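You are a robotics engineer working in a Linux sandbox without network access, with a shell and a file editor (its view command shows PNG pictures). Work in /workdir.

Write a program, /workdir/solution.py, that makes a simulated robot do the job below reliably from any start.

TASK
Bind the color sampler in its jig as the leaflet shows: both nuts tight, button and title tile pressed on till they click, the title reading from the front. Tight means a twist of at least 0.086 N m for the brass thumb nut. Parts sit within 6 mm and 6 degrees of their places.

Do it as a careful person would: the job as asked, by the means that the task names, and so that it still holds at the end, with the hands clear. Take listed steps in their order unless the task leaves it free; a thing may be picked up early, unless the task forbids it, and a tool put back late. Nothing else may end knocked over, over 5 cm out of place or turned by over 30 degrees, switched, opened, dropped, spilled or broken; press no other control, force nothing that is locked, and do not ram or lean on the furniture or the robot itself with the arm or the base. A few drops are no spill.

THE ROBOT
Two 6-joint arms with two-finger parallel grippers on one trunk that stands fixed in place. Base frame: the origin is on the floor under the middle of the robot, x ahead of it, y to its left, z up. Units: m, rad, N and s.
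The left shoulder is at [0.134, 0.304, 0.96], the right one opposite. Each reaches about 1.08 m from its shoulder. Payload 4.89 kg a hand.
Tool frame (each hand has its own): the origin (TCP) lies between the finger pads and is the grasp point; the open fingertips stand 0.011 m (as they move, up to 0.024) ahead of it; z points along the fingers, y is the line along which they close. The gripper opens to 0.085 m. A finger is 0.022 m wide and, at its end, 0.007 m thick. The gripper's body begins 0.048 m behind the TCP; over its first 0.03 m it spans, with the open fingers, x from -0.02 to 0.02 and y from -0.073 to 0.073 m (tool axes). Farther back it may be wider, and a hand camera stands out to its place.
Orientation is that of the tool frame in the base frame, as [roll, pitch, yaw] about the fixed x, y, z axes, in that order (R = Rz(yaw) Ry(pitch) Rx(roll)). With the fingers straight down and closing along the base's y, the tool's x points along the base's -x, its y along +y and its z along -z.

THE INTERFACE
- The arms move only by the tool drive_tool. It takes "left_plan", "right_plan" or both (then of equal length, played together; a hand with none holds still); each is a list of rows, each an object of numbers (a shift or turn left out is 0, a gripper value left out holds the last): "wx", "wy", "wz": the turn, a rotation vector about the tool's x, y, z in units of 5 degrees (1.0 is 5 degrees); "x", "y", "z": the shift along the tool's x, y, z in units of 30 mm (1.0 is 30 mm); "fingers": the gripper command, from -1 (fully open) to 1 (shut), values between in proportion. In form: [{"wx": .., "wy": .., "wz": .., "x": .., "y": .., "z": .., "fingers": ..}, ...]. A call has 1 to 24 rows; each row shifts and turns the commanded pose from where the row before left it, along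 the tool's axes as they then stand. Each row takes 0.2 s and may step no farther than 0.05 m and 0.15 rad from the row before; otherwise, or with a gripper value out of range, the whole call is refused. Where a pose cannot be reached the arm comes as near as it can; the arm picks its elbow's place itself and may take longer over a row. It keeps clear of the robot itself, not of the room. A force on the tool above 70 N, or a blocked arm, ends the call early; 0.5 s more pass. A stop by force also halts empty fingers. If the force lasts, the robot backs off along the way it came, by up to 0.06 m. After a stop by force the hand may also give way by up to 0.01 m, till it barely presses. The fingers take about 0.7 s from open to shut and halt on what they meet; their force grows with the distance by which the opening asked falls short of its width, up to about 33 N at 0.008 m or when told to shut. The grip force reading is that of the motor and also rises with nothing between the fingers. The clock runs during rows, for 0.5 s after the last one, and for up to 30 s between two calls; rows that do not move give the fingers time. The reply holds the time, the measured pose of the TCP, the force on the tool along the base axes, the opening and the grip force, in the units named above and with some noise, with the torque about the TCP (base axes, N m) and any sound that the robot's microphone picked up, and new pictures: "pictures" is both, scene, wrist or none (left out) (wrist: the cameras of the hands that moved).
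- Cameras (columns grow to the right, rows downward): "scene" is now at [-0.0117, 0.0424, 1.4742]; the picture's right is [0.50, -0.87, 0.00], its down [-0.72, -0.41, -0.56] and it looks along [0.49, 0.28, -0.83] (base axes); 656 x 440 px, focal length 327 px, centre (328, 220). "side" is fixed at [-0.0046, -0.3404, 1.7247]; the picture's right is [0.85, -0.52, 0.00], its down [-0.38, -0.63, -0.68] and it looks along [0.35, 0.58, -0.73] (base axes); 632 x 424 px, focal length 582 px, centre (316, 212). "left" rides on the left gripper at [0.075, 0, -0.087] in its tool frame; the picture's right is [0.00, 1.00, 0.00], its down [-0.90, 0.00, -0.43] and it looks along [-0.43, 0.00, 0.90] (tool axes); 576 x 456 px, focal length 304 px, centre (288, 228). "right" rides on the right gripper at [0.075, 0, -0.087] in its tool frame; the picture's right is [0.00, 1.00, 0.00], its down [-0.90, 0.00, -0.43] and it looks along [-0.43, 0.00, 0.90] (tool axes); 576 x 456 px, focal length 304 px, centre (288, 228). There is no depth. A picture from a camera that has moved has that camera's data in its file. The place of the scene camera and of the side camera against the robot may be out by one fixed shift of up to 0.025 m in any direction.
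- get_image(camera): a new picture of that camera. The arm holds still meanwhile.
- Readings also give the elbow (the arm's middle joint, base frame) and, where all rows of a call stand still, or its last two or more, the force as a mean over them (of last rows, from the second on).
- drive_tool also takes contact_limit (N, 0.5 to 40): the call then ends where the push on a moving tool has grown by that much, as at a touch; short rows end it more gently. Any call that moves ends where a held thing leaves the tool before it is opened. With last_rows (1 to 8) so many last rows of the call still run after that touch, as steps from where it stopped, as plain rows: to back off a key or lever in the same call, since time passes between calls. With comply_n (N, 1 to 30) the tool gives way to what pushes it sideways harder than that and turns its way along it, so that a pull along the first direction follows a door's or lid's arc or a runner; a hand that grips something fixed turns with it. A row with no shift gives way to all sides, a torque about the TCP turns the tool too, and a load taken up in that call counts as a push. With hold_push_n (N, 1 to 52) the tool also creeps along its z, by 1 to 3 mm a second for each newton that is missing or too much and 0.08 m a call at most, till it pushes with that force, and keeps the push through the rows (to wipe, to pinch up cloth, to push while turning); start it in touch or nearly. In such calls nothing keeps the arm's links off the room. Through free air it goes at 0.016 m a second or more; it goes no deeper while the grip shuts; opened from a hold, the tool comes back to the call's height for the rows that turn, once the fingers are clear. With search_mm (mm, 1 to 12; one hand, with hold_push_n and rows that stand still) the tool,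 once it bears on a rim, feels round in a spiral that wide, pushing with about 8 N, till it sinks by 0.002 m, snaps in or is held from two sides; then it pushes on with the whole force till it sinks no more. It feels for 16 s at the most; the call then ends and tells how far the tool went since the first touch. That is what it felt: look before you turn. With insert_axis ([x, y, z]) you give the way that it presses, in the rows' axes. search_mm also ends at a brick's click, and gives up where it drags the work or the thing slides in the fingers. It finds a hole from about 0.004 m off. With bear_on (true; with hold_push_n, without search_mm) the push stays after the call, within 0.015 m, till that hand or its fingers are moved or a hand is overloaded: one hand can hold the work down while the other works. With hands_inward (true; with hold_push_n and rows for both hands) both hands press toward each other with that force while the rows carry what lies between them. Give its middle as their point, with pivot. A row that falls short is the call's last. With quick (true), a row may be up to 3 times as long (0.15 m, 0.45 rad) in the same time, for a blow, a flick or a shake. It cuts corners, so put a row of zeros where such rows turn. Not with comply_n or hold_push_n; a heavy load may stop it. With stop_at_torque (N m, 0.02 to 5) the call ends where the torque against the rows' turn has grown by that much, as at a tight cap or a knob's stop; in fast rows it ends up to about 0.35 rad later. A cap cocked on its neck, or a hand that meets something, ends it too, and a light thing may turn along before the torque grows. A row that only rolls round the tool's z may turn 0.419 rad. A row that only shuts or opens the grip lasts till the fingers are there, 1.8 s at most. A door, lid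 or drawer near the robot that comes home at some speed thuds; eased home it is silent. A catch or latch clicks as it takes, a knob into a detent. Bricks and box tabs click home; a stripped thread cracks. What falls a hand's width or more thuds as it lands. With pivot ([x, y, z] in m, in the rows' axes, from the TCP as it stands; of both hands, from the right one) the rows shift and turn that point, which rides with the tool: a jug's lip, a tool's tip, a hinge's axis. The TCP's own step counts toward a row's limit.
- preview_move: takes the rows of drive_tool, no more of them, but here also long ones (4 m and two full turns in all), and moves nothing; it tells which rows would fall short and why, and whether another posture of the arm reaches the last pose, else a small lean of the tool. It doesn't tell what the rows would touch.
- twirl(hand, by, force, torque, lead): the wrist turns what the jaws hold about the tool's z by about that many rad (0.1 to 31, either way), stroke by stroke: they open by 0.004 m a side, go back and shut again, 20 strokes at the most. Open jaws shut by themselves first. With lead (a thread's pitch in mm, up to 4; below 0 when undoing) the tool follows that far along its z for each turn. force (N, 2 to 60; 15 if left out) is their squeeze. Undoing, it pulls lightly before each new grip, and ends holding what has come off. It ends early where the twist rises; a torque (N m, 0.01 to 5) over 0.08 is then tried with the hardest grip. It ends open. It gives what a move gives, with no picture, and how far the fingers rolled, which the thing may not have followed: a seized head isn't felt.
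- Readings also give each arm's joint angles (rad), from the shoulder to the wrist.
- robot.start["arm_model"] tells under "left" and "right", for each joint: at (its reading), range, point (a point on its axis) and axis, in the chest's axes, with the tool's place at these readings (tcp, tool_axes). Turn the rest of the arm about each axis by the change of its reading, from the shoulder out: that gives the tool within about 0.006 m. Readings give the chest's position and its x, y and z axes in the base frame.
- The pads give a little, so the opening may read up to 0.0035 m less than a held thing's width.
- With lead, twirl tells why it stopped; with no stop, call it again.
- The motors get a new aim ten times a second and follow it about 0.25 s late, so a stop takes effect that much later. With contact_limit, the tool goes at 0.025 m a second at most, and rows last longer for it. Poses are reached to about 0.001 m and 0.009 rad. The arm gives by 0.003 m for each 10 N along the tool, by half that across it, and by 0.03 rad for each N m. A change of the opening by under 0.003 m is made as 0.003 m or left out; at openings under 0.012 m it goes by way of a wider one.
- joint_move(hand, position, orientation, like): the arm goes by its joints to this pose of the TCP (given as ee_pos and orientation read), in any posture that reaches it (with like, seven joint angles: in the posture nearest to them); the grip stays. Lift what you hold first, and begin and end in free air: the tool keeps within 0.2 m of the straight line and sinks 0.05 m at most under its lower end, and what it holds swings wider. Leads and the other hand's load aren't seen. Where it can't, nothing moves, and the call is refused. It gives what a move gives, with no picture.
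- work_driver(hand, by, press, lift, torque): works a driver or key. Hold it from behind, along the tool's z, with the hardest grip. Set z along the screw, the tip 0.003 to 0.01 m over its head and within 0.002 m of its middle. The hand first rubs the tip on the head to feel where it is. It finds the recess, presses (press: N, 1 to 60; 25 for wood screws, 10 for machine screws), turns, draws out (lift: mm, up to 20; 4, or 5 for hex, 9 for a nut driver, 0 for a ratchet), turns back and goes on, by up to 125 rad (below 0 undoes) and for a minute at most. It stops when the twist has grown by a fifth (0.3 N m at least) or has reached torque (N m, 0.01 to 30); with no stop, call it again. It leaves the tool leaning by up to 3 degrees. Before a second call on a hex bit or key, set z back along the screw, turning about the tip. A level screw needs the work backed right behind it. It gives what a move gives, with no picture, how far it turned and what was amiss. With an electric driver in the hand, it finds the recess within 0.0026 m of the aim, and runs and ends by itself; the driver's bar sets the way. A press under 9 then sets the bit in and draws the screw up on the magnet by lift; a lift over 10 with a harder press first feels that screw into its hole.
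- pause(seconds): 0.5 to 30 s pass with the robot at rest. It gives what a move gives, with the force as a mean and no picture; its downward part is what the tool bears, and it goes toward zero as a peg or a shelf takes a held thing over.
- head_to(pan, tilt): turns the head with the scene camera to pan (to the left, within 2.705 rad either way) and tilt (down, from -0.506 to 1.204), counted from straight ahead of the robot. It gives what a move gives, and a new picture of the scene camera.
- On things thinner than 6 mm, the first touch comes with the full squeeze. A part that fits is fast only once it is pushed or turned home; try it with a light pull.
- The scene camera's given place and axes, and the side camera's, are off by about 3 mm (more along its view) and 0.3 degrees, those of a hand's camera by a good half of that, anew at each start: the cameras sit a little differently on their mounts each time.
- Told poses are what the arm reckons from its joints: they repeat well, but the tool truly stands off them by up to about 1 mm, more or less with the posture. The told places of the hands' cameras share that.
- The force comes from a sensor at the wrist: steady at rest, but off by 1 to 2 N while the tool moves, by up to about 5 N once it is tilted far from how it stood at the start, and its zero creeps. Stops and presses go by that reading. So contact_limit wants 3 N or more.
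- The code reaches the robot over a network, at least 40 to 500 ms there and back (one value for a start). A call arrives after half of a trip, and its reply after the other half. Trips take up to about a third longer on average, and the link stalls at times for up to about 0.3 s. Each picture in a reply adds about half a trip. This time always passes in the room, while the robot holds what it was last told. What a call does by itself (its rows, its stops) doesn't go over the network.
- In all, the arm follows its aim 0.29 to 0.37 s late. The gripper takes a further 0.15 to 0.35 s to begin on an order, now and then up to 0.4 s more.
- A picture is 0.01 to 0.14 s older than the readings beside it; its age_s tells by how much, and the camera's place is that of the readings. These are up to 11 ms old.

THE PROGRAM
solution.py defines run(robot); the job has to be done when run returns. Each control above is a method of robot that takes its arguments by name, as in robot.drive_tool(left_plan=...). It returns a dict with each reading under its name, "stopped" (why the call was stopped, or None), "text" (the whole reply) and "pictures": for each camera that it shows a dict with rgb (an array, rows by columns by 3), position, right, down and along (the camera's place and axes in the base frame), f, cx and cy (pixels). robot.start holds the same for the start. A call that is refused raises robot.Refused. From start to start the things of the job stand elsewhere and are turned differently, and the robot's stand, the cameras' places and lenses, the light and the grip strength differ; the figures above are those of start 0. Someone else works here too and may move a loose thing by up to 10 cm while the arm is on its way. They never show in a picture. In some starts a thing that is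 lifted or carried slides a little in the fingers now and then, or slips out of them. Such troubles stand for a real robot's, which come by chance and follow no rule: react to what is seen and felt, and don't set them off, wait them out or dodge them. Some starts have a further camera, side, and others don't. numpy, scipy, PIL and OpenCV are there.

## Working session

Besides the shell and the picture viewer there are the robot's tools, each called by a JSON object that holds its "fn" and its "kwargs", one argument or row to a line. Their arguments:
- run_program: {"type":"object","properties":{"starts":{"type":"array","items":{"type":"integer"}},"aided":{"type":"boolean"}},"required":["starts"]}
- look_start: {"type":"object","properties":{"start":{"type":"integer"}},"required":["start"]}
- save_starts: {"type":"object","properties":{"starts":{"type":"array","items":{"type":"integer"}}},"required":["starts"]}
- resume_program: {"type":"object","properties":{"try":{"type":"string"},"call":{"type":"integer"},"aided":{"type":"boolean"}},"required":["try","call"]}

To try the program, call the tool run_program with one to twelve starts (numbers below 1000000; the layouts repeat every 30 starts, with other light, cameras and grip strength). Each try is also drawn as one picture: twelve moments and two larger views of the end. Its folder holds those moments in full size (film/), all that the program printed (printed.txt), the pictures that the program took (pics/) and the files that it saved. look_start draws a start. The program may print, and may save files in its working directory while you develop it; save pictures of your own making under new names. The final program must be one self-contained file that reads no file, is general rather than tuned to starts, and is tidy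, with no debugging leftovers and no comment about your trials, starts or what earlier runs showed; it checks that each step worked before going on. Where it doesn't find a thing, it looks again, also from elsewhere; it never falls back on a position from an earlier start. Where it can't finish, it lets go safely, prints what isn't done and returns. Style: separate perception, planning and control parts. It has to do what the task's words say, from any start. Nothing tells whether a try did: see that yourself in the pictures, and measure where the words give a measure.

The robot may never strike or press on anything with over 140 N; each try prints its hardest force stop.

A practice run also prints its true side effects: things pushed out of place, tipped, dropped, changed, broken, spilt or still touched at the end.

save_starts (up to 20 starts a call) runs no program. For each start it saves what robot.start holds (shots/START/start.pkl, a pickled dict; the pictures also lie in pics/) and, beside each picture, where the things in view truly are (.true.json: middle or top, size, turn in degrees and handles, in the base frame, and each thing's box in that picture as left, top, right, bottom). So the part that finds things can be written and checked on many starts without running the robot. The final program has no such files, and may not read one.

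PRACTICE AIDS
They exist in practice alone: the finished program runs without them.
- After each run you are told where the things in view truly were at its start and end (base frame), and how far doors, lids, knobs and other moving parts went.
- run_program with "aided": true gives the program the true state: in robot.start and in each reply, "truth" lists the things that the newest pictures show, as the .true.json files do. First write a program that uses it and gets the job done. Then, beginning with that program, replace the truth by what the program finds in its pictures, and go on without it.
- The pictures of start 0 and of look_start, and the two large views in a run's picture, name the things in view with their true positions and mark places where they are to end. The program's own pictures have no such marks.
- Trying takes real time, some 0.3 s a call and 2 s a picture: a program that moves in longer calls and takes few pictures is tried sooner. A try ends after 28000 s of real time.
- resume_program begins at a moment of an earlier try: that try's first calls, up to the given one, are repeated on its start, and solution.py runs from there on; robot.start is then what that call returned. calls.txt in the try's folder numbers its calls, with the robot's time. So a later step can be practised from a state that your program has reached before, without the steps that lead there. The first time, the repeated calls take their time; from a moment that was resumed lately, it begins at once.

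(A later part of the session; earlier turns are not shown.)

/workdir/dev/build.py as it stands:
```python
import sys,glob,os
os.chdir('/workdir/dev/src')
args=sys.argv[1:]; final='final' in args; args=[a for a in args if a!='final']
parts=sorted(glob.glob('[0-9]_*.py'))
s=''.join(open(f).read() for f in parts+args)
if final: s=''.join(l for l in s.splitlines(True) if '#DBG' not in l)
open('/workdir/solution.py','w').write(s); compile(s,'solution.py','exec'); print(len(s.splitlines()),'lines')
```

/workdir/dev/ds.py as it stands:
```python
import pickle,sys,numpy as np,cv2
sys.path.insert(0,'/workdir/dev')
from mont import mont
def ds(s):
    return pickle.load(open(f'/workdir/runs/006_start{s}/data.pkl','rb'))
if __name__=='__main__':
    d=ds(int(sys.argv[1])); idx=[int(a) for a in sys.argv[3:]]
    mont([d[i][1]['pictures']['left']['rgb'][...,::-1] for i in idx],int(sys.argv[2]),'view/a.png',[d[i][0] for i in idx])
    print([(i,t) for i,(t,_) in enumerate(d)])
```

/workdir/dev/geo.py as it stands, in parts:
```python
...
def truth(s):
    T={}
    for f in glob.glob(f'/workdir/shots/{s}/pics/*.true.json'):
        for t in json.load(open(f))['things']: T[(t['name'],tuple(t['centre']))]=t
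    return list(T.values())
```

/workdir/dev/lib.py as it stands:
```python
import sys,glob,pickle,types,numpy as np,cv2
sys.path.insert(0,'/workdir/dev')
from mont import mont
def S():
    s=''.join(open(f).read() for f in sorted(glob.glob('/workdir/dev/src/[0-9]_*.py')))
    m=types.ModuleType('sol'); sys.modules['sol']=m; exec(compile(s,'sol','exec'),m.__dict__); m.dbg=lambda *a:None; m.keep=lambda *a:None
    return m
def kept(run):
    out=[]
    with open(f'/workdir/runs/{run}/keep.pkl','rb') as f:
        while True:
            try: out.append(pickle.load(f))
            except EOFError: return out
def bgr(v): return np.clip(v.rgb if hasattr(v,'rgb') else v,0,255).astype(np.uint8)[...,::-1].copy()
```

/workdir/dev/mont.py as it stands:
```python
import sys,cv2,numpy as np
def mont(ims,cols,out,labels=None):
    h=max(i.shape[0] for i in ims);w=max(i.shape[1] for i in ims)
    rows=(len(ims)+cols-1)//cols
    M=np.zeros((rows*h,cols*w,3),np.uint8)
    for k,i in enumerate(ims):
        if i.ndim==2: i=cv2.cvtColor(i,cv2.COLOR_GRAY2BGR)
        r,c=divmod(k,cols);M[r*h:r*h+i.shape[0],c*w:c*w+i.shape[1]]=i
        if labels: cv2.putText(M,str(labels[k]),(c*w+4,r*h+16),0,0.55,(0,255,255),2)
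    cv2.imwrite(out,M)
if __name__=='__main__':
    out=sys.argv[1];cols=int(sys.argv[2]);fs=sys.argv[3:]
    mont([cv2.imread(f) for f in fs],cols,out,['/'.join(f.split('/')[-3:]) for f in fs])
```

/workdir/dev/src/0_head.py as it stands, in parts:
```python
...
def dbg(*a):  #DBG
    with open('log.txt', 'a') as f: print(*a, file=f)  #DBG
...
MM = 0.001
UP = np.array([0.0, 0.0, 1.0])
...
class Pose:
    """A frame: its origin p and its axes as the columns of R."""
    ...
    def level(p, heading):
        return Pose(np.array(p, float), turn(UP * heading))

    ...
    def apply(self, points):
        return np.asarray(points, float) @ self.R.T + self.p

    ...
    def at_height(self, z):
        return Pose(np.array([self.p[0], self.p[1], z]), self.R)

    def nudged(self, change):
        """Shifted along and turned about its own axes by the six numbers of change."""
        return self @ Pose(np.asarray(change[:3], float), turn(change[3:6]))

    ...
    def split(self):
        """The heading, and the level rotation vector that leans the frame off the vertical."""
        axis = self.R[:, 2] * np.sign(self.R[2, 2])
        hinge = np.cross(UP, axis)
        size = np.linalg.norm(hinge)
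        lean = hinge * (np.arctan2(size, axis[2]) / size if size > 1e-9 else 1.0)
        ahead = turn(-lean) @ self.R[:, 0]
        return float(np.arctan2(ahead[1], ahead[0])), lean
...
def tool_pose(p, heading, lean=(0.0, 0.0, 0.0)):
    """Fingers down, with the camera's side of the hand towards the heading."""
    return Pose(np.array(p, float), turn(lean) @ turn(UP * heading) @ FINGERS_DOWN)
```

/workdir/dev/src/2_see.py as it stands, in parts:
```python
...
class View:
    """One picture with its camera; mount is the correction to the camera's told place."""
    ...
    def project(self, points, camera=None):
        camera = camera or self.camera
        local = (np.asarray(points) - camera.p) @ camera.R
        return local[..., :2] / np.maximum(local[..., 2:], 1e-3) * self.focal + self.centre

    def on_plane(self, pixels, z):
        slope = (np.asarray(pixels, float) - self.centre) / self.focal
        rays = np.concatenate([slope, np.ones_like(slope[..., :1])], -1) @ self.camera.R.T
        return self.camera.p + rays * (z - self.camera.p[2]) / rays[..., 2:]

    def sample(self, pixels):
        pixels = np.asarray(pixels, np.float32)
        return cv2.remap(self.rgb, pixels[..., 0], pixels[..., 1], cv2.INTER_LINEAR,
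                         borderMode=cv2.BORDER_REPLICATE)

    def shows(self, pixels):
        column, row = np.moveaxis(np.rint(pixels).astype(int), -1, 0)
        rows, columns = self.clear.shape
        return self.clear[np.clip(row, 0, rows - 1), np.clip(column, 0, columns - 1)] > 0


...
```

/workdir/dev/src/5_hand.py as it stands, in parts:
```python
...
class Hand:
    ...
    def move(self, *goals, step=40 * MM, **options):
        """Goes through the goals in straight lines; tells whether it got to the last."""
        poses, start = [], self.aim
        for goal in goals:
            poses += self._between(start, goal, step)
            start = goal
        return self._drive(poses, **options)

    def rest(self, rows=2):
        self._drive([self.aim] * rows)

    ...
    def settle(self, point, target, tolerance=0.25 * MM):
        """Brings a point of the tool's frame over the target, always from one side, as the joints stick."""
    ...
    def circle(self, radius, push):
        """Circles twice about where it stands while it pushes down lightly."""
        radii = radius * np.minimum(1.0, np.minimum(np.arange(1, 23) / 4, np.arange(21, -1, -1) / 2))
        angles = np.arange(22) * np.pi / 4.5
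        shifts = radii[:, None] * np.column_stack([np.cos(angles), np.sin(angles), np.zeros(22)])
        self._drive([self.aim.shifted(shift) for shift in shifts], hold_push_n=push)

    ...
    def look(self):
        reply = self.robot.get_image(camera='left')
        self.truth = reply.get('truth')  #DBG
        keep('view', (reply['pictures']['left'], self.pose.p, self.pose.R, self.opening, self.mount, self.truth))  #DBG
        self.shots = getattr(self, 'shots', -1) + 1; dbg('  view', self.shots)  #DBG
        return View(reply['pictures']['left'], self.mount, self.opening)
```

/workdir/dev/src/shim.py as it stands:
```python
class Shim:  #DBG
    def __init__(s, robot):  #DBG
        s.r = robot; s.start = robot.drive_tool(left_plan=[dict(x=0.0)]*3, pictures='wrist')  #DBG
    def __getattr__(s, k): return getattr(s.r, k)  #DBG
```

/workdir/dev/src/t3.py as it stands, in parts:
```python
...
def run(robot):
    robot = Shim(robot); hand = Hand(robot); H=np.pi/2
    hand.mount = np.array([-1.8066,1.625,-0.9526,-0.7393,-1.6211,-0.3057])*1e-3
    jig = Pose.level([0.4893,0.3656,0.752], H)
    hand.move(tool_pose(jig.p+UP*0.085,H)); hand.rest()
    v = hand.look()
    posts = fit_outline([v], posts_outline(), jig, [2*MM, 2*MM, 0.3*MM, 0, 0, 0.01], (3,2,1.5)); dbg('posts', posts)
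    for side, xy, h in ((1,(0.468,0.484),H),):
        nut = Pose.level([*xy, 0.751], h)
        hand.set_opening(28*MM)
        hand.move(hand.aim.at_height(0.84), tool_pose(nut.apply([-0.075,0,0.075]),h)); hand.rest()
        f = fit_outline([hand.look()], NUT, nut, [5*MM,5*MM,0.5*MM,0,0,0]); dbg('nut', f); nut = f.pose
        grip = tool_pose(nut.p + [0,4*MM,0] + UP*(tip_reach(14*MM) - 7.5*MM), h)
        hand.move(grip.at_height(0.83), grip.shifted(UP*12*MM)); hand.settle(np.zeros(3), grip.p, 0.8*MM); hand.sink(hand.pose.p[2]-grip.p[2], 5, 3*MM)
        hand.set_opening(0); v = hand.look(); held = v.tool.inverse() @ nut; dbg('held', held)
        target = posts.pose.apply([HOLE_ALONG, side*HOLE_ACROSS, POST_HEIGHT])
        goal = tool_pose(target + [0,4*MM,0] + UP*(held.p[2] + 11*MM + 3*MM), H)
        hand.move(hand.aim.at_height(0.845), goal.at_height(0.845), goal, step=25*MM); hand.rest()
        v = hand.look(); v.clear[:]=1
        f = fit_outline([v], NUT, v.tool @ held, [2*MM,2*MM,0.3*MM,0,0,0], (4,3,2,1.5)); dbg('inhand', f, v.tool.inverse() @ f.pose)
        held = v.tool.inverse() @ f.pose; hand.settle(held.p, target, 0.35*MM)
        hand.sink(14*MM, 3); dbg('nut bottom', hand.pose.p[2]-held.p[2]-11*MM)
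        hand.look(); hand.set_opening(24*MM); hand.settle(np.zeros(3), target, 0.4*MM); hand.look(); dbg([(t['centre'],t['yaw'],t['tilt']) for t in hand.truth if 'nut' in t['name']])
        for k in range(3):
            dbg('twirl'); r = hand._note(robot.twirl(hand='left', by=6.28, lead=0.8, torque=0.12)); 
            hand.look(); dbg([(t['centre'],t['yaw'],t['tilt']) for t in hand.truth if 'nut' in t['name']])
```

View /workdir/view/a.png

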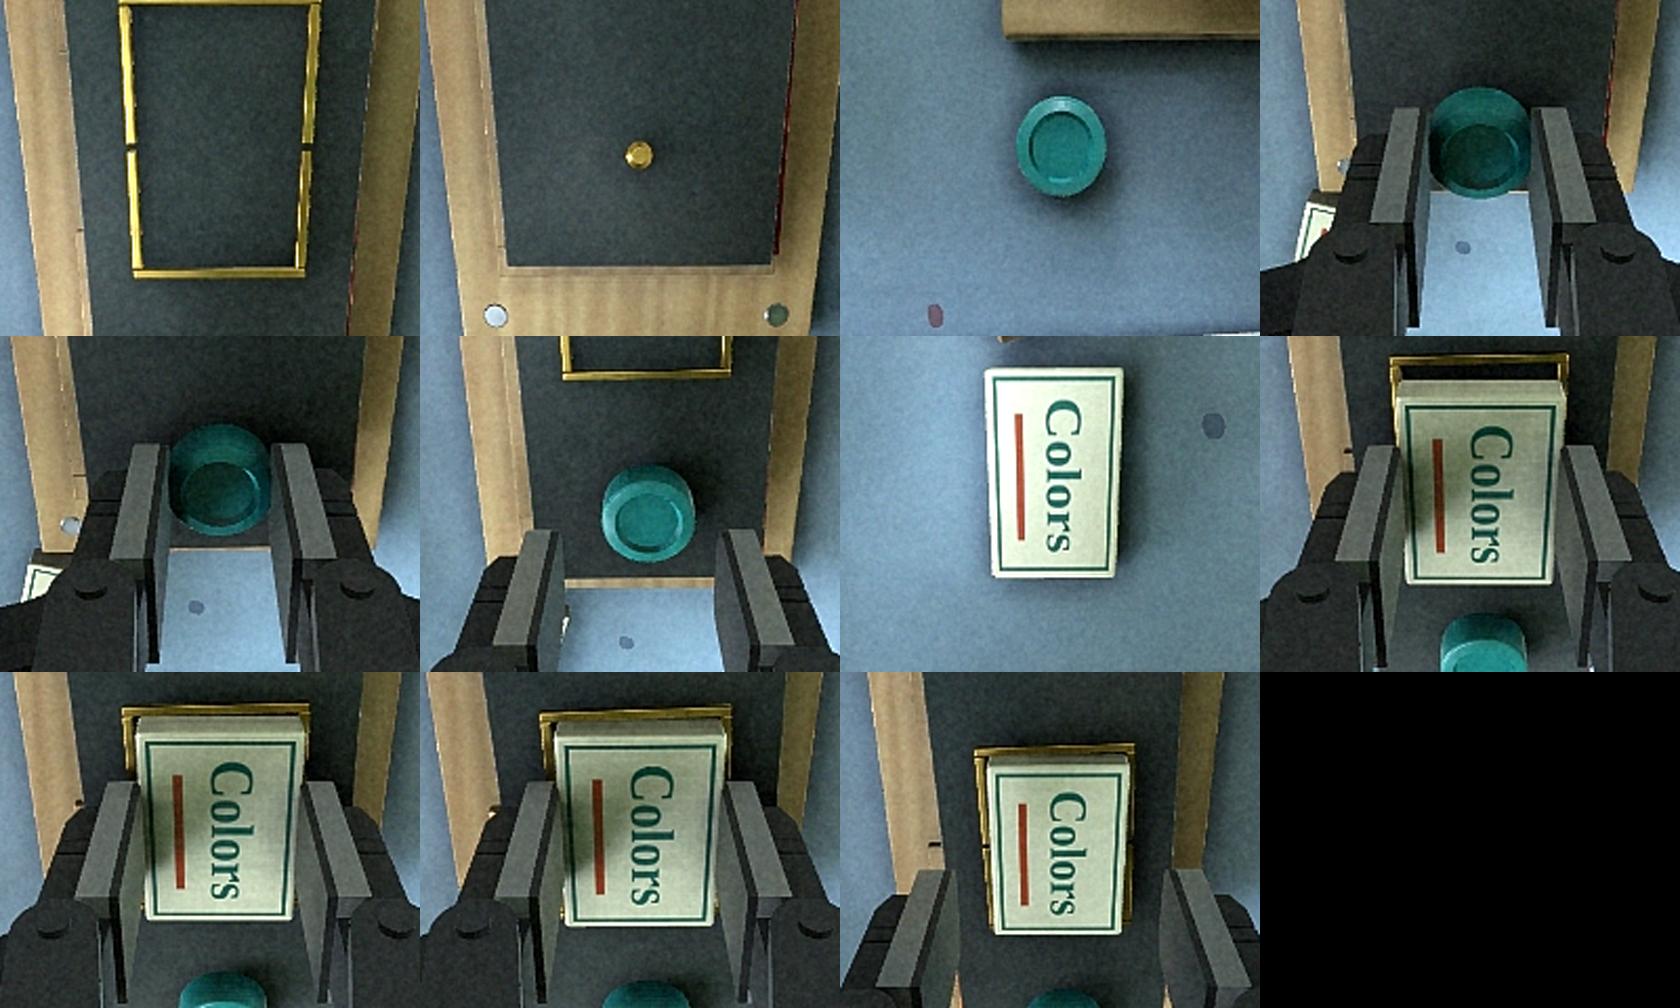

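```bash
cd /workdir; python3 - <<'E'
p='/workdir/dev/src/t3.py'; s=open(p).read()
s=s.replace("hand.settle(np.zeros(3), target, 0.4*MM);","hand.move(hand.aim.at_height(0.7945+0.0252)); hand.settle(np.zeros(3), target, 0.4*MM);")
s=s.replace("for k in range(3):","for by, tq in ((31,0.12),(31,0.12),(3,0.12),(3,0.16)):").replace("by=6.28, lead=0.8, torque=0.12","by=by, lead=1.0, torque=tq")
s=s.replace("hand.look(); dbg([(t","hand.look(); dbg([(t") + "    hand.move(hand.aim.at_height(0.85)); hand.move(tool_pose(jig.p+UP*0.09,H)); hand.rest(); hand.look()\n    hand.move(tool_pose(jig.apply([0.08,0,0.085]),H)); hand.rest(); hand.look()\n"
open(p,'w').write(s)
E
python3 dev/build.py shim.py t3.py
python3 - <<'E'
import sys; sys.path.insert(0,'/workdir/dev')
from lib import *
from ds import ds
m=S()
for s in (35,36,37,40,42,44,46,47,50,52,57,58):
    d=ds(s); seen={}
    for i,(tag,r) in enumerate(d):
        for t in r['truth']:
            if t['centre'][2]<0.8: seen.setdefault(t['name'],{}).setdefault((*t['centre'],t['yaw'],t['tilt']),[]).append(i)
    for n,v in seen.items():
        if len(v)>(5 if 'spacer' in n else 2 if 'nut' in n else 1): print(s,n,{k:(min(i),max(i)) for k,i in v.items()},[t for t,_ in d][8:])
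    # colours
    out={}
    for i in (1,2):
        v=m.View(d[i][1]['pictures']['left'],opening=0.085)
        for t in d[i][1]['truth']:
            if t['centre'][2]>0.8: continue
            P=m.Pose.level([*t['centre'][:2],t['foot_top_z'][1]],np.radians(t['yaw'])+np.pi)
            q=[0.04,0,-0.003] if t['size'][0]>0.1 else [0.005,0,0] if 'nut' in t['name'] else [0,0.009,0]
            if 'back' in t['name']: q=[0,0,-0.044]; out['wood']=v.sample(v.project(P.apply([[q[0]+.095*(1 if i==1 else -1),0,-0.048]]))[None])[0,0]; 
            u=v.project(P.apply([q]))
            if v.shows(u)[0]: out[t['name'].split()[0]+t['name'].split()[1][0]]=v.sample(u[None])[0,0]
        out['table']=np.median(v.rgb[80:100,230:300].reshape(-1,3),0) if i==1 else out['table']
    print(s,' '.join(f"{k}:{'/'.join(str(int(c)) for c in out[k])}" for k in sorted(out)))
E
```

```text
463 lines
35 blackf:36/44/40 bluep:24/46/89 brasst:84/93/92 creams:153/159/142 greenp:80/137/64 orangep:156/86/33 table:49/63/65 tealb:34/92/95 titlet:172/164/145 yellowp:145/129/34
36 blackf:36/42/41 bluep:18/35/70 brasst:57/50/16 creams:157/165/149 greenp:65/124/60 orangep:152/88/35 table:50/63/69 tealb:41/112/117 titlet:137/128/111 yellowp:125/112/29
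37 blackf:36/40/38 bluep:19/36/70 brasst:71/66/47 creams:163/158/137 greenp:82/124/60 orangep:163/88/33 redp:71/19/13 table:50/59/62 tealb:38/110/109 titlet:123/96/78 yellowp:137/114/32
40 blackf:41/53/56 bluep:25/53/105 brasst:93/89/43 creams:215/242/228 greenp:86/170/93 orangep:211/135/62 table:67/92/106 tealb:105/188/200 titlet:239/255/250 yellowp:177/175/54
42 blackf:30/39/37 brasst:66/59/28 creams:149/156/133 greenp:56/107/47 orangep:145/80/26 table:53/64/66 tealb:52/124/123 titlet:148/131/110 yellowp:147/124/26
44 blackf:42/47/47 bluep:20/36/72 brasst:84/72/43 creams:198/197/177 greenp:103/156/79 orangep:190/104/46 table:51/61/66 tealb:51/131/131 titlet:221/213/193 yellowp:132/112/30
46 blackf:39/44/41 bluep:26/46/81 brasst:64/62/37 creams:190/186/156 greenp:78/130/53 orangep:173/97/29 redp:92/25/19 table:60/73/75 tealb:28/82/76 titlet:177/161/138 yellowp:140/125/32
47 blackf:33/39/36 bluep:17/35/66 brasst:85/78/47 creams:136/137/113 greenp:73/115/65 orangep:138/73/23 table:56/68/71 tealb:33/97/93 titlet:146/137/116 yellowp:113/96/20
50 blackf:33/39/41 bluep:27/50/98 brasst:85/77/39 creams:163/176/166 greenp:73/134/71 orangep:155/93/42 table:62/82/95 tealb:39/113/118 titlet:168/169/154 yellowp:150/142/45
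52 blackf:39/44/40 bluep:22/39/70 brasst:67/54/16 creams:162/161/133 greenp:76/123/55 orangep:167/92/33 table:52/63/64 tealb:47/118/111 titlet:139/123/98 yellowp:132/113/24
57 blackf:34/38/36 bluep:21/38/73 brasst:66/62/50 creams:173/170/151 greenp:66/123/61 orangep:166/84/32 redp:79/20/15 table:81/95/105 tealb:45/90/96 titlet:138/139/120 yellowp:119/99/25
58 blackf:29/33/33 bluep:16/34/67 brasst:77/73/66 creams:137/139/127 greenp:65/107/54 orangep:136/77/32 table:46/57/63 tealb:22/88/89 titlet:148/146/133 yellowp:118/102/28
```

{"fn": "resume_program", "kwargs": {
  "try": "010_start0",
  "call": 292,
  "aided": true
}}

```text
start 0: the program ran to its end; ended at 845 s after 43 calls; force stops 0; side effects: none; picture: runs/014_start0/film.png
truly, at the start (base frame, m): blue painted leaf middle [0.458, 0.635, 0.757], turned -84.0 degrees; cream spacer strip middle [0.36, 0.475, 0.755], turned -90.0 degrees; green painted leaf middle [0.367, 0.099, 0.757], turned -98.0 degrees; cream spacer strip middle [0.365, 0.428, 0.755], turned -96.0 degrees; yellow painted leaf middle [0.342, 0.669, 0.757], turned -95.0 degrees; cream spacer strip middle [0.359, 0.38, 0.755], turned -101.0 degrees; orange painted leaf middle [0.46, 0.072, 0.757], turned -89.0 degrees; cream spacer strip middle [0.355, 0.328, 0.755], turned -90.0 degrees; red painted leaf middle [0.546, 0.636, 0.757], turned -87.0 degrees; cream spacer strip middle [0.36, 0.244, 0.755], turned -95.0 degrees; black front cover middle [0.545, 0.08, 0.758], turned -90.0 degrees; brass thumb nut middle [0.551, 0.414, 0.745], turned -12.0 degrees; brass thumb nut middle [0.468, 0.484, 0.745], turned -88.0 degrees; title tile middle [0.444, 0.224, 0.744], turned -106.0 degrees; teal button middle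 [0.563, 0.269, 0.745], turned -103.0 degrees; green sample album middle [0.539, -0.279, 1.122], turned -90.0 degrees
truly, at the end (base frame, m): blue painted leaf middle [0.491, 0.365, 0.756], turned -90.0 degrees; cream spacer strip middle [0.49, 0.433, 0.757], turned -90.0 degrees; green painted leaf middle [0.491, 0.365, 0.762], turned -90.0 degrees; cream spacer strip middle [0.491, 0.433, 0.763], turned -90.0 degrees; yellow painted leaf middle [0.49, 0.365, 0.768], turned -90.0 degrees; cream spacer strip middle [0.491, 0.433, 0.769], turned -90.0 degrees; orange painted leaf middle [0.49, 0.365, 0.774], turned -90.0 degrees; cream spacer strip middle [0.49, 0.433, 0.775], turned -90.0 degrees; red painted leaf middle [0.491, 0.365, 0.78], turned -89.0 degrees; cream spacer strip middle [0.49, 0.433, 0.781], turned -89.0 degrees; black front cover middle [0.49, 0.364, 0.787], turned -90.0 degrees; brass thumb nut middle [0.551, 0.414, 0.745], turned -12.0 degrees; brass thumb nut middle [0.471, 0.433, 0.792], turned -117.0 degrees; title tile middle [0.444, 0.224, 0.744], turned -106.0 degrees; teal button middle [0.563, 0.269, 0.745], turned -103.0 degrees; black back cover middle [0.49, 0.365, 0.772], turned -90.0 degrees
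```

```bash
cd /workdir; cat runs/014_start0/log.txt | grep -vE "drive n|miss" | grep -B3 -A30 -m1 twirl | cut -c1-520;  python3 - <<'E'
import sys; sys.path.insert(0,'dev')
from lib import *
K=kept('014_start0'); print(len(K))
def c(i,y,x=188): return cv2.resize(bgr(K[i][1][0]['rgb']*1.5)[y:y+160,x:x+200],None,fx=2.1,fy=2.1,interpolation=cv2.INTER_CUBIC)
mont([c(-4,200),c(-3,200),c(-2,10),c(-1,150)],4,'view/a.png')
E
```

```text
    t653.8 <[469.96 433.72 819.75] h89.90 lean[-0.4   0.09]> F [-0.2  0.1 -0.2] [-0.03, 0.01, -0.02] w 0.0245 0.0 
  view 5
[([0.551, 0.414, 0.745], -12.0, 0), ([0.471, 0.433, 0.797], -88.0, 0)]
twirl
    t715.3 <[470.86 433.02 818.45] h49.78 lean[-0.23  1.14]> F [-0.6  0.1  0.1] [-0.03, -0.06, -0.02] w 0.0225 0.0  fingers rolled: 16.406 strokes: 6
  view 6
[([0.551, 0.414, 0.745], -12.0, 0), ([0.471, 0.433, 0.795], 53.0, 0)]
twirl
    t777.2 <[470.06 433.02 816.45] h49.79 lean[0.26 1.1 ]> F [-0.5 -0.1  0.2] [0.0, -0.07, -0.01] w 0.0225 0.0  fingers rolled: 15.708 strokes: 6
  view 7
[([0.551, 0.414, 0.745], -12.0, 0), ([0.471, 0.433, 0.793], -108.0, 0)]
twirl
    t802.0 <[470.06 432.62 816.25] h57.92 lean[0.43 1.12]> F [-1.3 -0.4  0.7] [0.04, -0.18, -0.02] w 0.0215 0.0  fingers rolled: 3.002 strokes: 3
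  view 8
[([0.551, 0.414, 0.745], -12.0, 0), ([0.471, 0.433, 0.792], 80.0, 0)]
twirl
    t835.3 <[470.56 433.12 816.25] h81.59 lean[0.73 1.03]> F [-0.5 -0.1  0. ] [0.01, -0.05, 0.01] w 0.0215 0.0 the twist at the wrist rose to the torque asked for fingers rolled: 2.304 strokes: 4 stopped: the twist at the wrist rose to the torque asked for
  view 9
[([0.551, 0.414, 0.745], -12.0, 0), ([0.471, 0.433, 0.792], -117.0, 0)]
    t837.7 <[470.56 432.82 850.15] h81.59 lean[0.73 1.03]> F [-0.7  0.3 -0.4] [-0.05, -0.09, -0.02] w 0.0245 0.0 
    t839.4 <[489.16 365.42 841.85] h90.07 lean[-0.    0.09]> F [-0.1  0.2  0. ] [-0.03, 0.0, -0.01] w 0.0245 0.1 
    t840.9 <[489.16 365.32 841.95] h90.07 lean[-0.11  0.03]> F [-0.1  0.   0. ] [-0.01, 0.0, 0.0] w 0.0245 0.1 
  view 10
    t843.1 <[488.86 446.22 836.95] h90.07 lean[-0.23 -0.02]> F [-0.1 -1.   0.6] [0.13, 0.0, -0.01] w 0.0245 0.1 
    t844.6 <[488.86 445.92 836.95] h90.07 lean[-0.11 -0.02]> F [-0.3 -0.8  0.5] [0.11, -0.03, -0.01] w 0.0245 0.1 
  view 11
12
```

View /workdir/view/a.png

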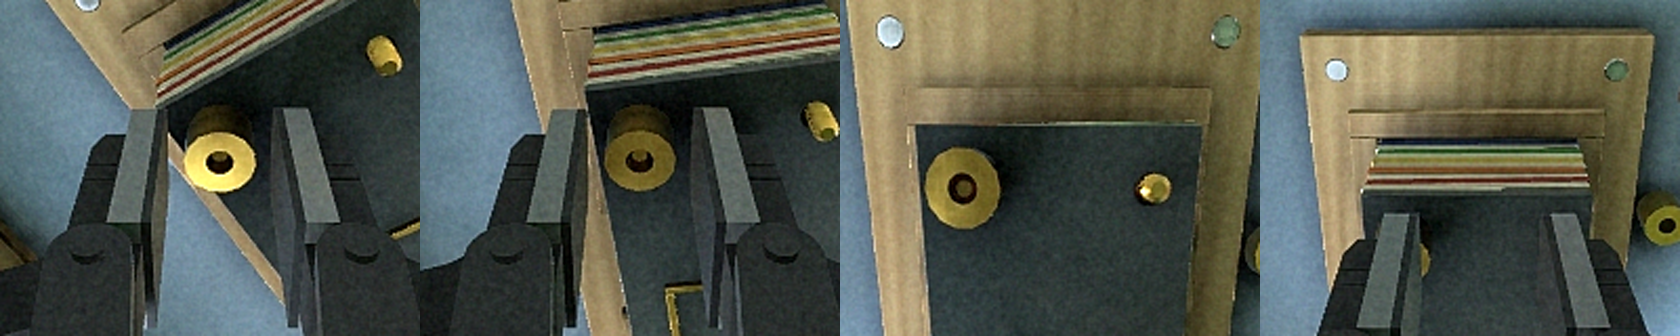

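```bash
cd /workdir; python3 - <<'E'
import sys; sys.path.insert(0,'/workdir/dev')
from lib import *
from ds import ds
from geo import truth
m=S()
for s in range(30):
    T=truth(s); fc=[t for t in T if t['name']=='black front cover']; lf=[t for t in T if 'leaflet' in t['name']]
    if lf and s%3==0: print(s,lf[0]['centre'][0],round(lf[0]['centre'][1]-fc[0]['centre'][1]-.285,3),lf[0]['size'],lf[0]['yaw'],lf[0]['tilt'])
C={}
rng=np.random.default_rng(0)
for s in (35,36,37,40,42,44,46,47,50,52,57,58):
    d=ds(s); fc=[t for t in d[0][1]['truth'] if t['name']=='black front cover'][0]; jy=fc['centre'][1]+.285
    if s<45: print(s,[(t['centre'][0],round(t['centre'][1]-jy,3),t['yaw'],t['size']) for _,r in d for t in r['truth'] if 'leaflet' in t['name']][:1], m.View(d[0][1]['pictures']['scene']).on_plane([328,220],.74).round(2),jy)
    for i in [1,2,3,4]+(list(range(5,len(d))) if s in (40,42,44,50,52,57) else []):
        v=m.View(d[i][1]['pictures']['left'],opening=0.085); v.rgb=cv2.GaussianBlur(v.rgb,(0,0),0.8)
        def add(n,P):
            u=v.project(P); ok=v.shows(u)
            if ok.any(): C.setdefault(n,[]).append(v.sample(u[ok][None])[0])
        J=m.Pose.level([.49,jy,.748],np.pi/2)
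        add('wood',J.apply(np.c_[rng.uniform(-.105,-.092,20),rng.uniform(-.03,.03,20),np.zeros(20)]))
        add('table',np.r_[np.c_[rng.uniform(.285,.31,20),jy+rng.uniform(-.15,.05,20),np.full(20,.74)],np.c_[rng.uniform(.41,.425,20),jy+rng.uniform(-.03,.05,20),np.full(20,.74)],np.c_[rng.uniform(.4,.75,20),jy+rng.uniform(.39,.41,20),np.full(20,.74)]])
        for t in d[i][1]['truth']:
            if t['centre'][2]>0.8 or t['tilt'] or 'back' in t['name']: continue
            n=t['name'].split()[0]; z=t['foot_top_z'][1] if t['size'][0]<.1 else t['foot_top_z'][0]+.003
            P=m.Pose.level([*t['centre'][:2],z],np.radians(t['yaw'])+np.pi)
            k=30; q=np.c_[rng.uniform(-.35,.35,k)*t['size'][0],rng.uniform(-.25,.25,k)*t['size'][1],np.zeros(k)]
            if n=='brass': a=rng.uniform(0,7,k); q=np.c_[np.cos(a),np.sin(a),0*a]*.0048
            add(n,P.apply(q))
im=np.full((700,1400,3),255,np.uint8)
col=dict(wood=(60,120,170),table=(200,160,120),blue=(255,0,0),green=(0,200,0),yellow=(0,220,220),orange=(0,140,255),red=(0,0,255),teal=(160,160,0),cream=(200,100,255),title=(150,0,150),black=(0,0,0),brass=(0,90,90))
for n,L in C.items():
    X=np.log(np.vstack(L)+6); a=X[:,0]-X[:,1]; b=X[:,2]-X[:,1]; l=X.mean(1)
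    print(n,len(a),'a',np.percentile(a,[2,15,50,85,98]).round(2),'b',np.percentile(b,[2,15,50,85,98]).round(2),'l',np.percentile(l,[2,15,50,85,98]).round(2))
    for j in rng.choice(len(a),min(900,len(a))):
        cv2.circle(im,(int(350+a[j]*240),int(250-b[j]*240)),1,col[n],-1); cv2.circle(im,(int(1050+(b[j]-a[j])*240),int(650-(l[j]-3)*240)),1,col[n],-1)
cv2.imwrite('view/a.png',im)
E
```

```text
35 [] [0.4  0.28 0.74] 0.31499999999999995
36 [] [0.41 0.28 0.74] 0.31499999999999995
37 [] [0.49 0.22 0.74] 0.31499999999999995
40 [] [0.41 0.3  0.74] 0.31499999999999995
42 [] [0.4  0.31 0.74] 0.31499999999999995
44 [(0.704, -0.038, -91.0, [0.42, 0.193, 0.265])] [0.42 0.31 0.74] 0.31499999999999995
wood 1578 a [0.02 0.08 0.14 0.17 0.2 ] b [-0.44 -0.39 -0.32 -0.28 -0.24] l [4.13 4.47 4.74 4.93 5.21]
table 2929 a [-0.32 -0.27 -0.19 -0.16 -0.14] b [-0.01  0.03  0.09  0.14  0.16] l [4.03 4.23 4.44 4.75 5.04]
blue 919 a [-0.69 -0.59 -0.5  -0.39 -0.2 ] b [0.12 0.33 0.49 0.58 0.63] l [3.51 3.66 3.89 4.24 4.7 ]
cream 9144 a [-0.13 -0.09 -0.02  0.02  0.05] b [-0.24 -0.2  -0.15 -0.1  -0.06] l [4.38 4.61 4.87 5.1  5.4 ]
red 376 a [0.68 0.74 0.86 1.06 1.18] b [-0.56 -0.5  -0.3  -0.19 -0.08] l [3.42 3.55 3.8  4.07 4.34]
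brass 4045 a [-0.11  0.02  0.11  0.17  0.23] b [-1.14 -0.97 -0.74 -0.4   0.02] l [3.32 3.66 4.05 4.33 4.95]
teal 1830 a [-1.42 -1.33 -1.21 -0.98 -0.53] b [-0.13 -0.07 -0.01  0.04  0.06] l [3.63 3.89 4.25 4.5  4.76]
green 712 a [-0.79 -0.69 -0.54 -0.38 -0.23] b [-1.01 -0.9  -0.71 -0.57 -0.38] l [3.64 3.97 4.32 4.61 4.9 ]
orange 1060 a [0.11 0.31 0.45 0.58 0.65] b [-1.28 -1.03 -0.86 -0.61 -0.13] l [3.71 4.14 4.44 4.74 5.2 ]
black 813 a [-0.29 -0.21 -0.13 -0.06  0.1 ] b [-0.6  -0.14 -0.05  0.01  0.05] l [3.21 3.44 3.68 4.05 4.27]
title 1705 a [-0.24 -0.13 -0.04  0.02  0.2 ] b [-0.26 -0.2  -0.13 -0.09 -0.04] l [4.22 4.61 4.93 5.17 5.42]
yellow 716 a [-0.06  0.01  0.08  0.15  0.18] b [-1.58 -1.3  -0.91 -0.76 -0.54] l [3.81 4.13 4.38 4.6  4.82]
```

View /workdir/view/a.png

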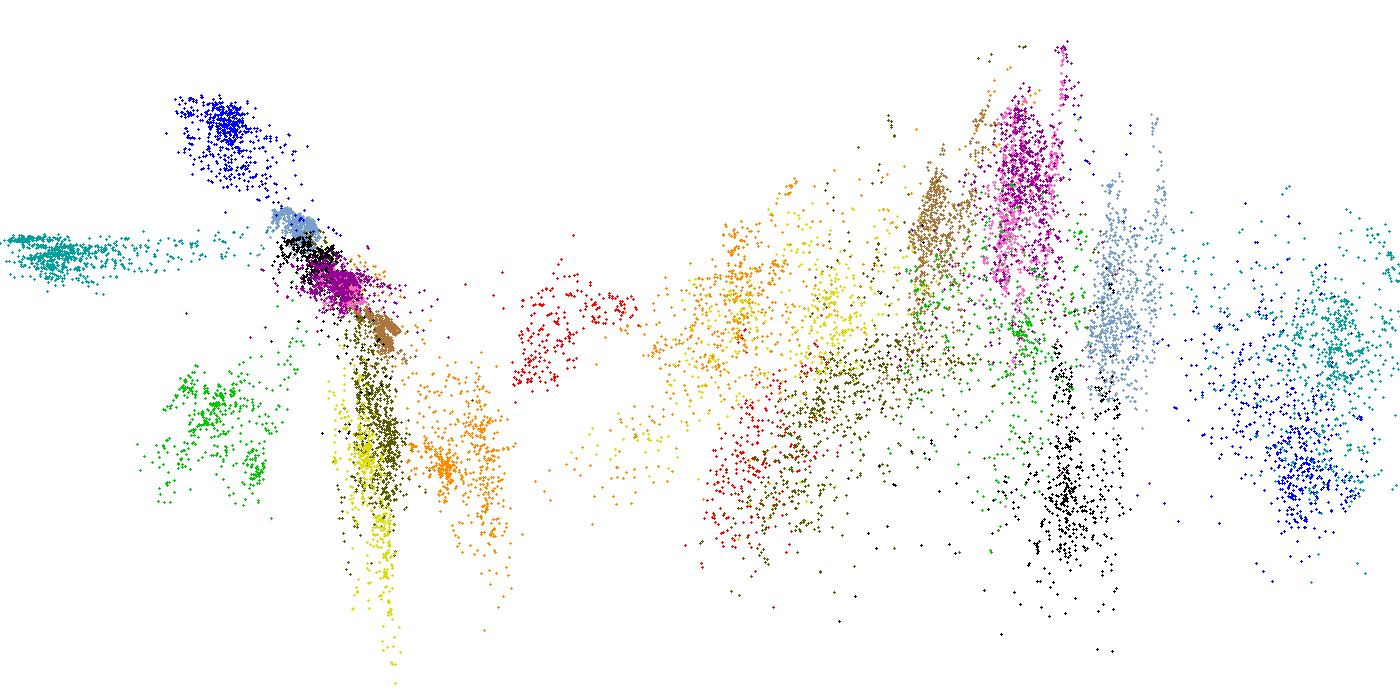

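```bash
cd /workdir; python3 - <<'E'
import sys; sys.path.insert(0,'/workdir/dev')
from lib import *
m=S(); MM=1e-3
K=kept('013_start0'); V=lambda i:m.View(K[i][1][0],K[i][1][4])
def flat(v,P,hx,hy,res=0.125e-3):
    xs=np.arange(-hx,hx,res); ys=np.arange(-hy,hy,res); X,Y=np.meshgrid(xs,ys)
    im=v.sample(v.project(P.apply(np.stack([X,-Y,0*X],-1)))); return im,xs,ys
def prof(im,xs,axis,sl):
    p=(im[sl].mean(0) if axis==0 else im[:,sl].mean(1)); g=m.gaussian_filter1d(p,2,axis=0,order=1); n=np.linalg.norm(g,axis=1)
    return [(round(xs[i]*1e3,1),round(float(np.sign(g[i].sum())*n[i]),1)) for i in range(1,len(n)-1) if n[i]>n[i-1] and n[i]>=n[i+1] and n[i]>2.5]
T=m.Pose.level([.44343,.22482,.748],np.radians(74.22)); im,xs,ys=flat(V(8),T,.03,.022); a=bgr(im*1.4)
print('tile x',prof(im,xs,0,slice(90,110))); print('tile -y',prof(im,ys,1,slice(90,110)),prof(im,ys,1,slice(230,250)))
ims=[a]
C=m.Pose.level([.48977,.36547,.7875],np.radians(90.11))
for i in (0,1,2):
    im,xs,ys=flat(V(i),C,.03,.022); ims.append(bgr(im*1.4))
    print('frame x',prof(im,xs,0,slice(150,200)),'y',prof(im,ys,1,slice(120,200)))
im,xs,ys=flat(V(3),m.Pose.level([.56278,.26906,.7495],0),.03,.022); ims.append(bgr(im*1.6)); print('button',prof(im,xs,0,slice(170,182)))
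im,xs,ys=flat(V(2),C.nudged([-.058,0,.0035,0,0,0]),.03,.022); ims.append(bgr(im*1.6)); print('stud',prof(im,xs,0,slice(172,180)),prof(im,ys,1,slice(236,244)))
mont(ims,3,'view/a.png')
E
```

```text
tile x [(np.float64(-22.7), 28.8), (np.float64(-21.2), -35.8), (np.float64(-20.2), 29.9), (np.float64(-13.7), -7.3), (np.float64(13.9), 8.5), (np.float64(20.4), -32.0), (np.float64(21.3), 33.3), (np.float64(22.9), -28.8), (np.float64(28.1), -5.3), (np.float64(29.5), 13.9)]
tile -y [(np.float64(-16.9), -3.3), (np.float64(-16.0), 28.1), (np.float64(-14.1), -24.9), (np.float64(-13.4), 35.0), (np.float64(-12.5), -3.4), (np.float64(-0.7), -2.8), (np.float64(13.4), -23.9), (np.float64(14.1), 26.1), (np.float64(16.1), -24.1), (np.float64(17.1), 3.3)] [(np.float64(-17.0), -2.7), (np.float64(-15.9), 33.5), (np.float64(-14.2), -34.7), (np.float64(-13.2), 36.8), (np.float64(-12.5), -4.5), (np.float64(-9.9), 3.7), (np.float64(-9.1), -34.6), (np.float64(-7.1), 26.1), (np.float64(-6.4), -3.9), (np.float64(-1.6), -15.6), (np.float64(-0.9), 5.0), (np.float64(6.8), 14.5), (np.float64(13.4), -31.6), (np.float64(14.3), 25.3), (np.float64(15.9), -33.8)]
frame x [(np.float64(-26.0), 5.2), (np.float64(-24.4), -11.6), (np.float64(-23.1), 7.2), (np.float64(23.0), 6.4), (np.float64(24.3), 3.0), (np.float64(24.9), -16.5), (np.float64(25.6), 3.9)] y [(np.float64(-18.6), 20.6), (np.float64(-17.9), -8.8), (np.float64(-16.5), -13.1), (np.float64(16.6), 24.7), (np.float64(17.4), -19.4), (np.float64(18.1), 2.7), (np.float64(18.8), -9.5)]
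frame x [(np.float64(-25.6), 9.7), (np.float64(-24.2), 3.4), (np.float64(-23.6), -12.6), (np.float64(23.6), 18.8), (np.float64(25.5), -20.9)] y [(np.float64(-18.7), 38.9), (np.float64(-17.1), -32.1), (np.float64(16.3), 27.4), (np.float64(16.9), -19.9), (np.float64(17.8), 5.5), (np.float64(18.5), -15.5)]
frame x [] y [(np.float64(-2.7), -2.6), (np.float64(-2.0), 2.8)]
button [(np.float64(-23.4), -12.2), (np.float64(-22.0), -4.5), (np.float64(-10.9), 21.1), (np.float64(-10.0), 11.4), (np.float64(-7.9), -26.5), (np.float64(-6.9), 7.9), (np.float64(6.9), 9.6), (np.float64(7.9), -5.5), (np.float64(11.0), -8.4), (np.float64(11.9), 3.6)]
stud [(np.float64(-23.0), -3.0), (np.float64(-21.1), -12.3), (np.float64(-2.5), 4.4), (np.float64(-1.5), 18.0), (np.float64(-0.6), -2.5), (np.float64(1.5), -11.8), (np.float64(2.4), -8.1)] [(np.float64(-2.9), 32.8), (np.float64(-1.7), -21.6), (np.float64(2.3), -17.6)]
```

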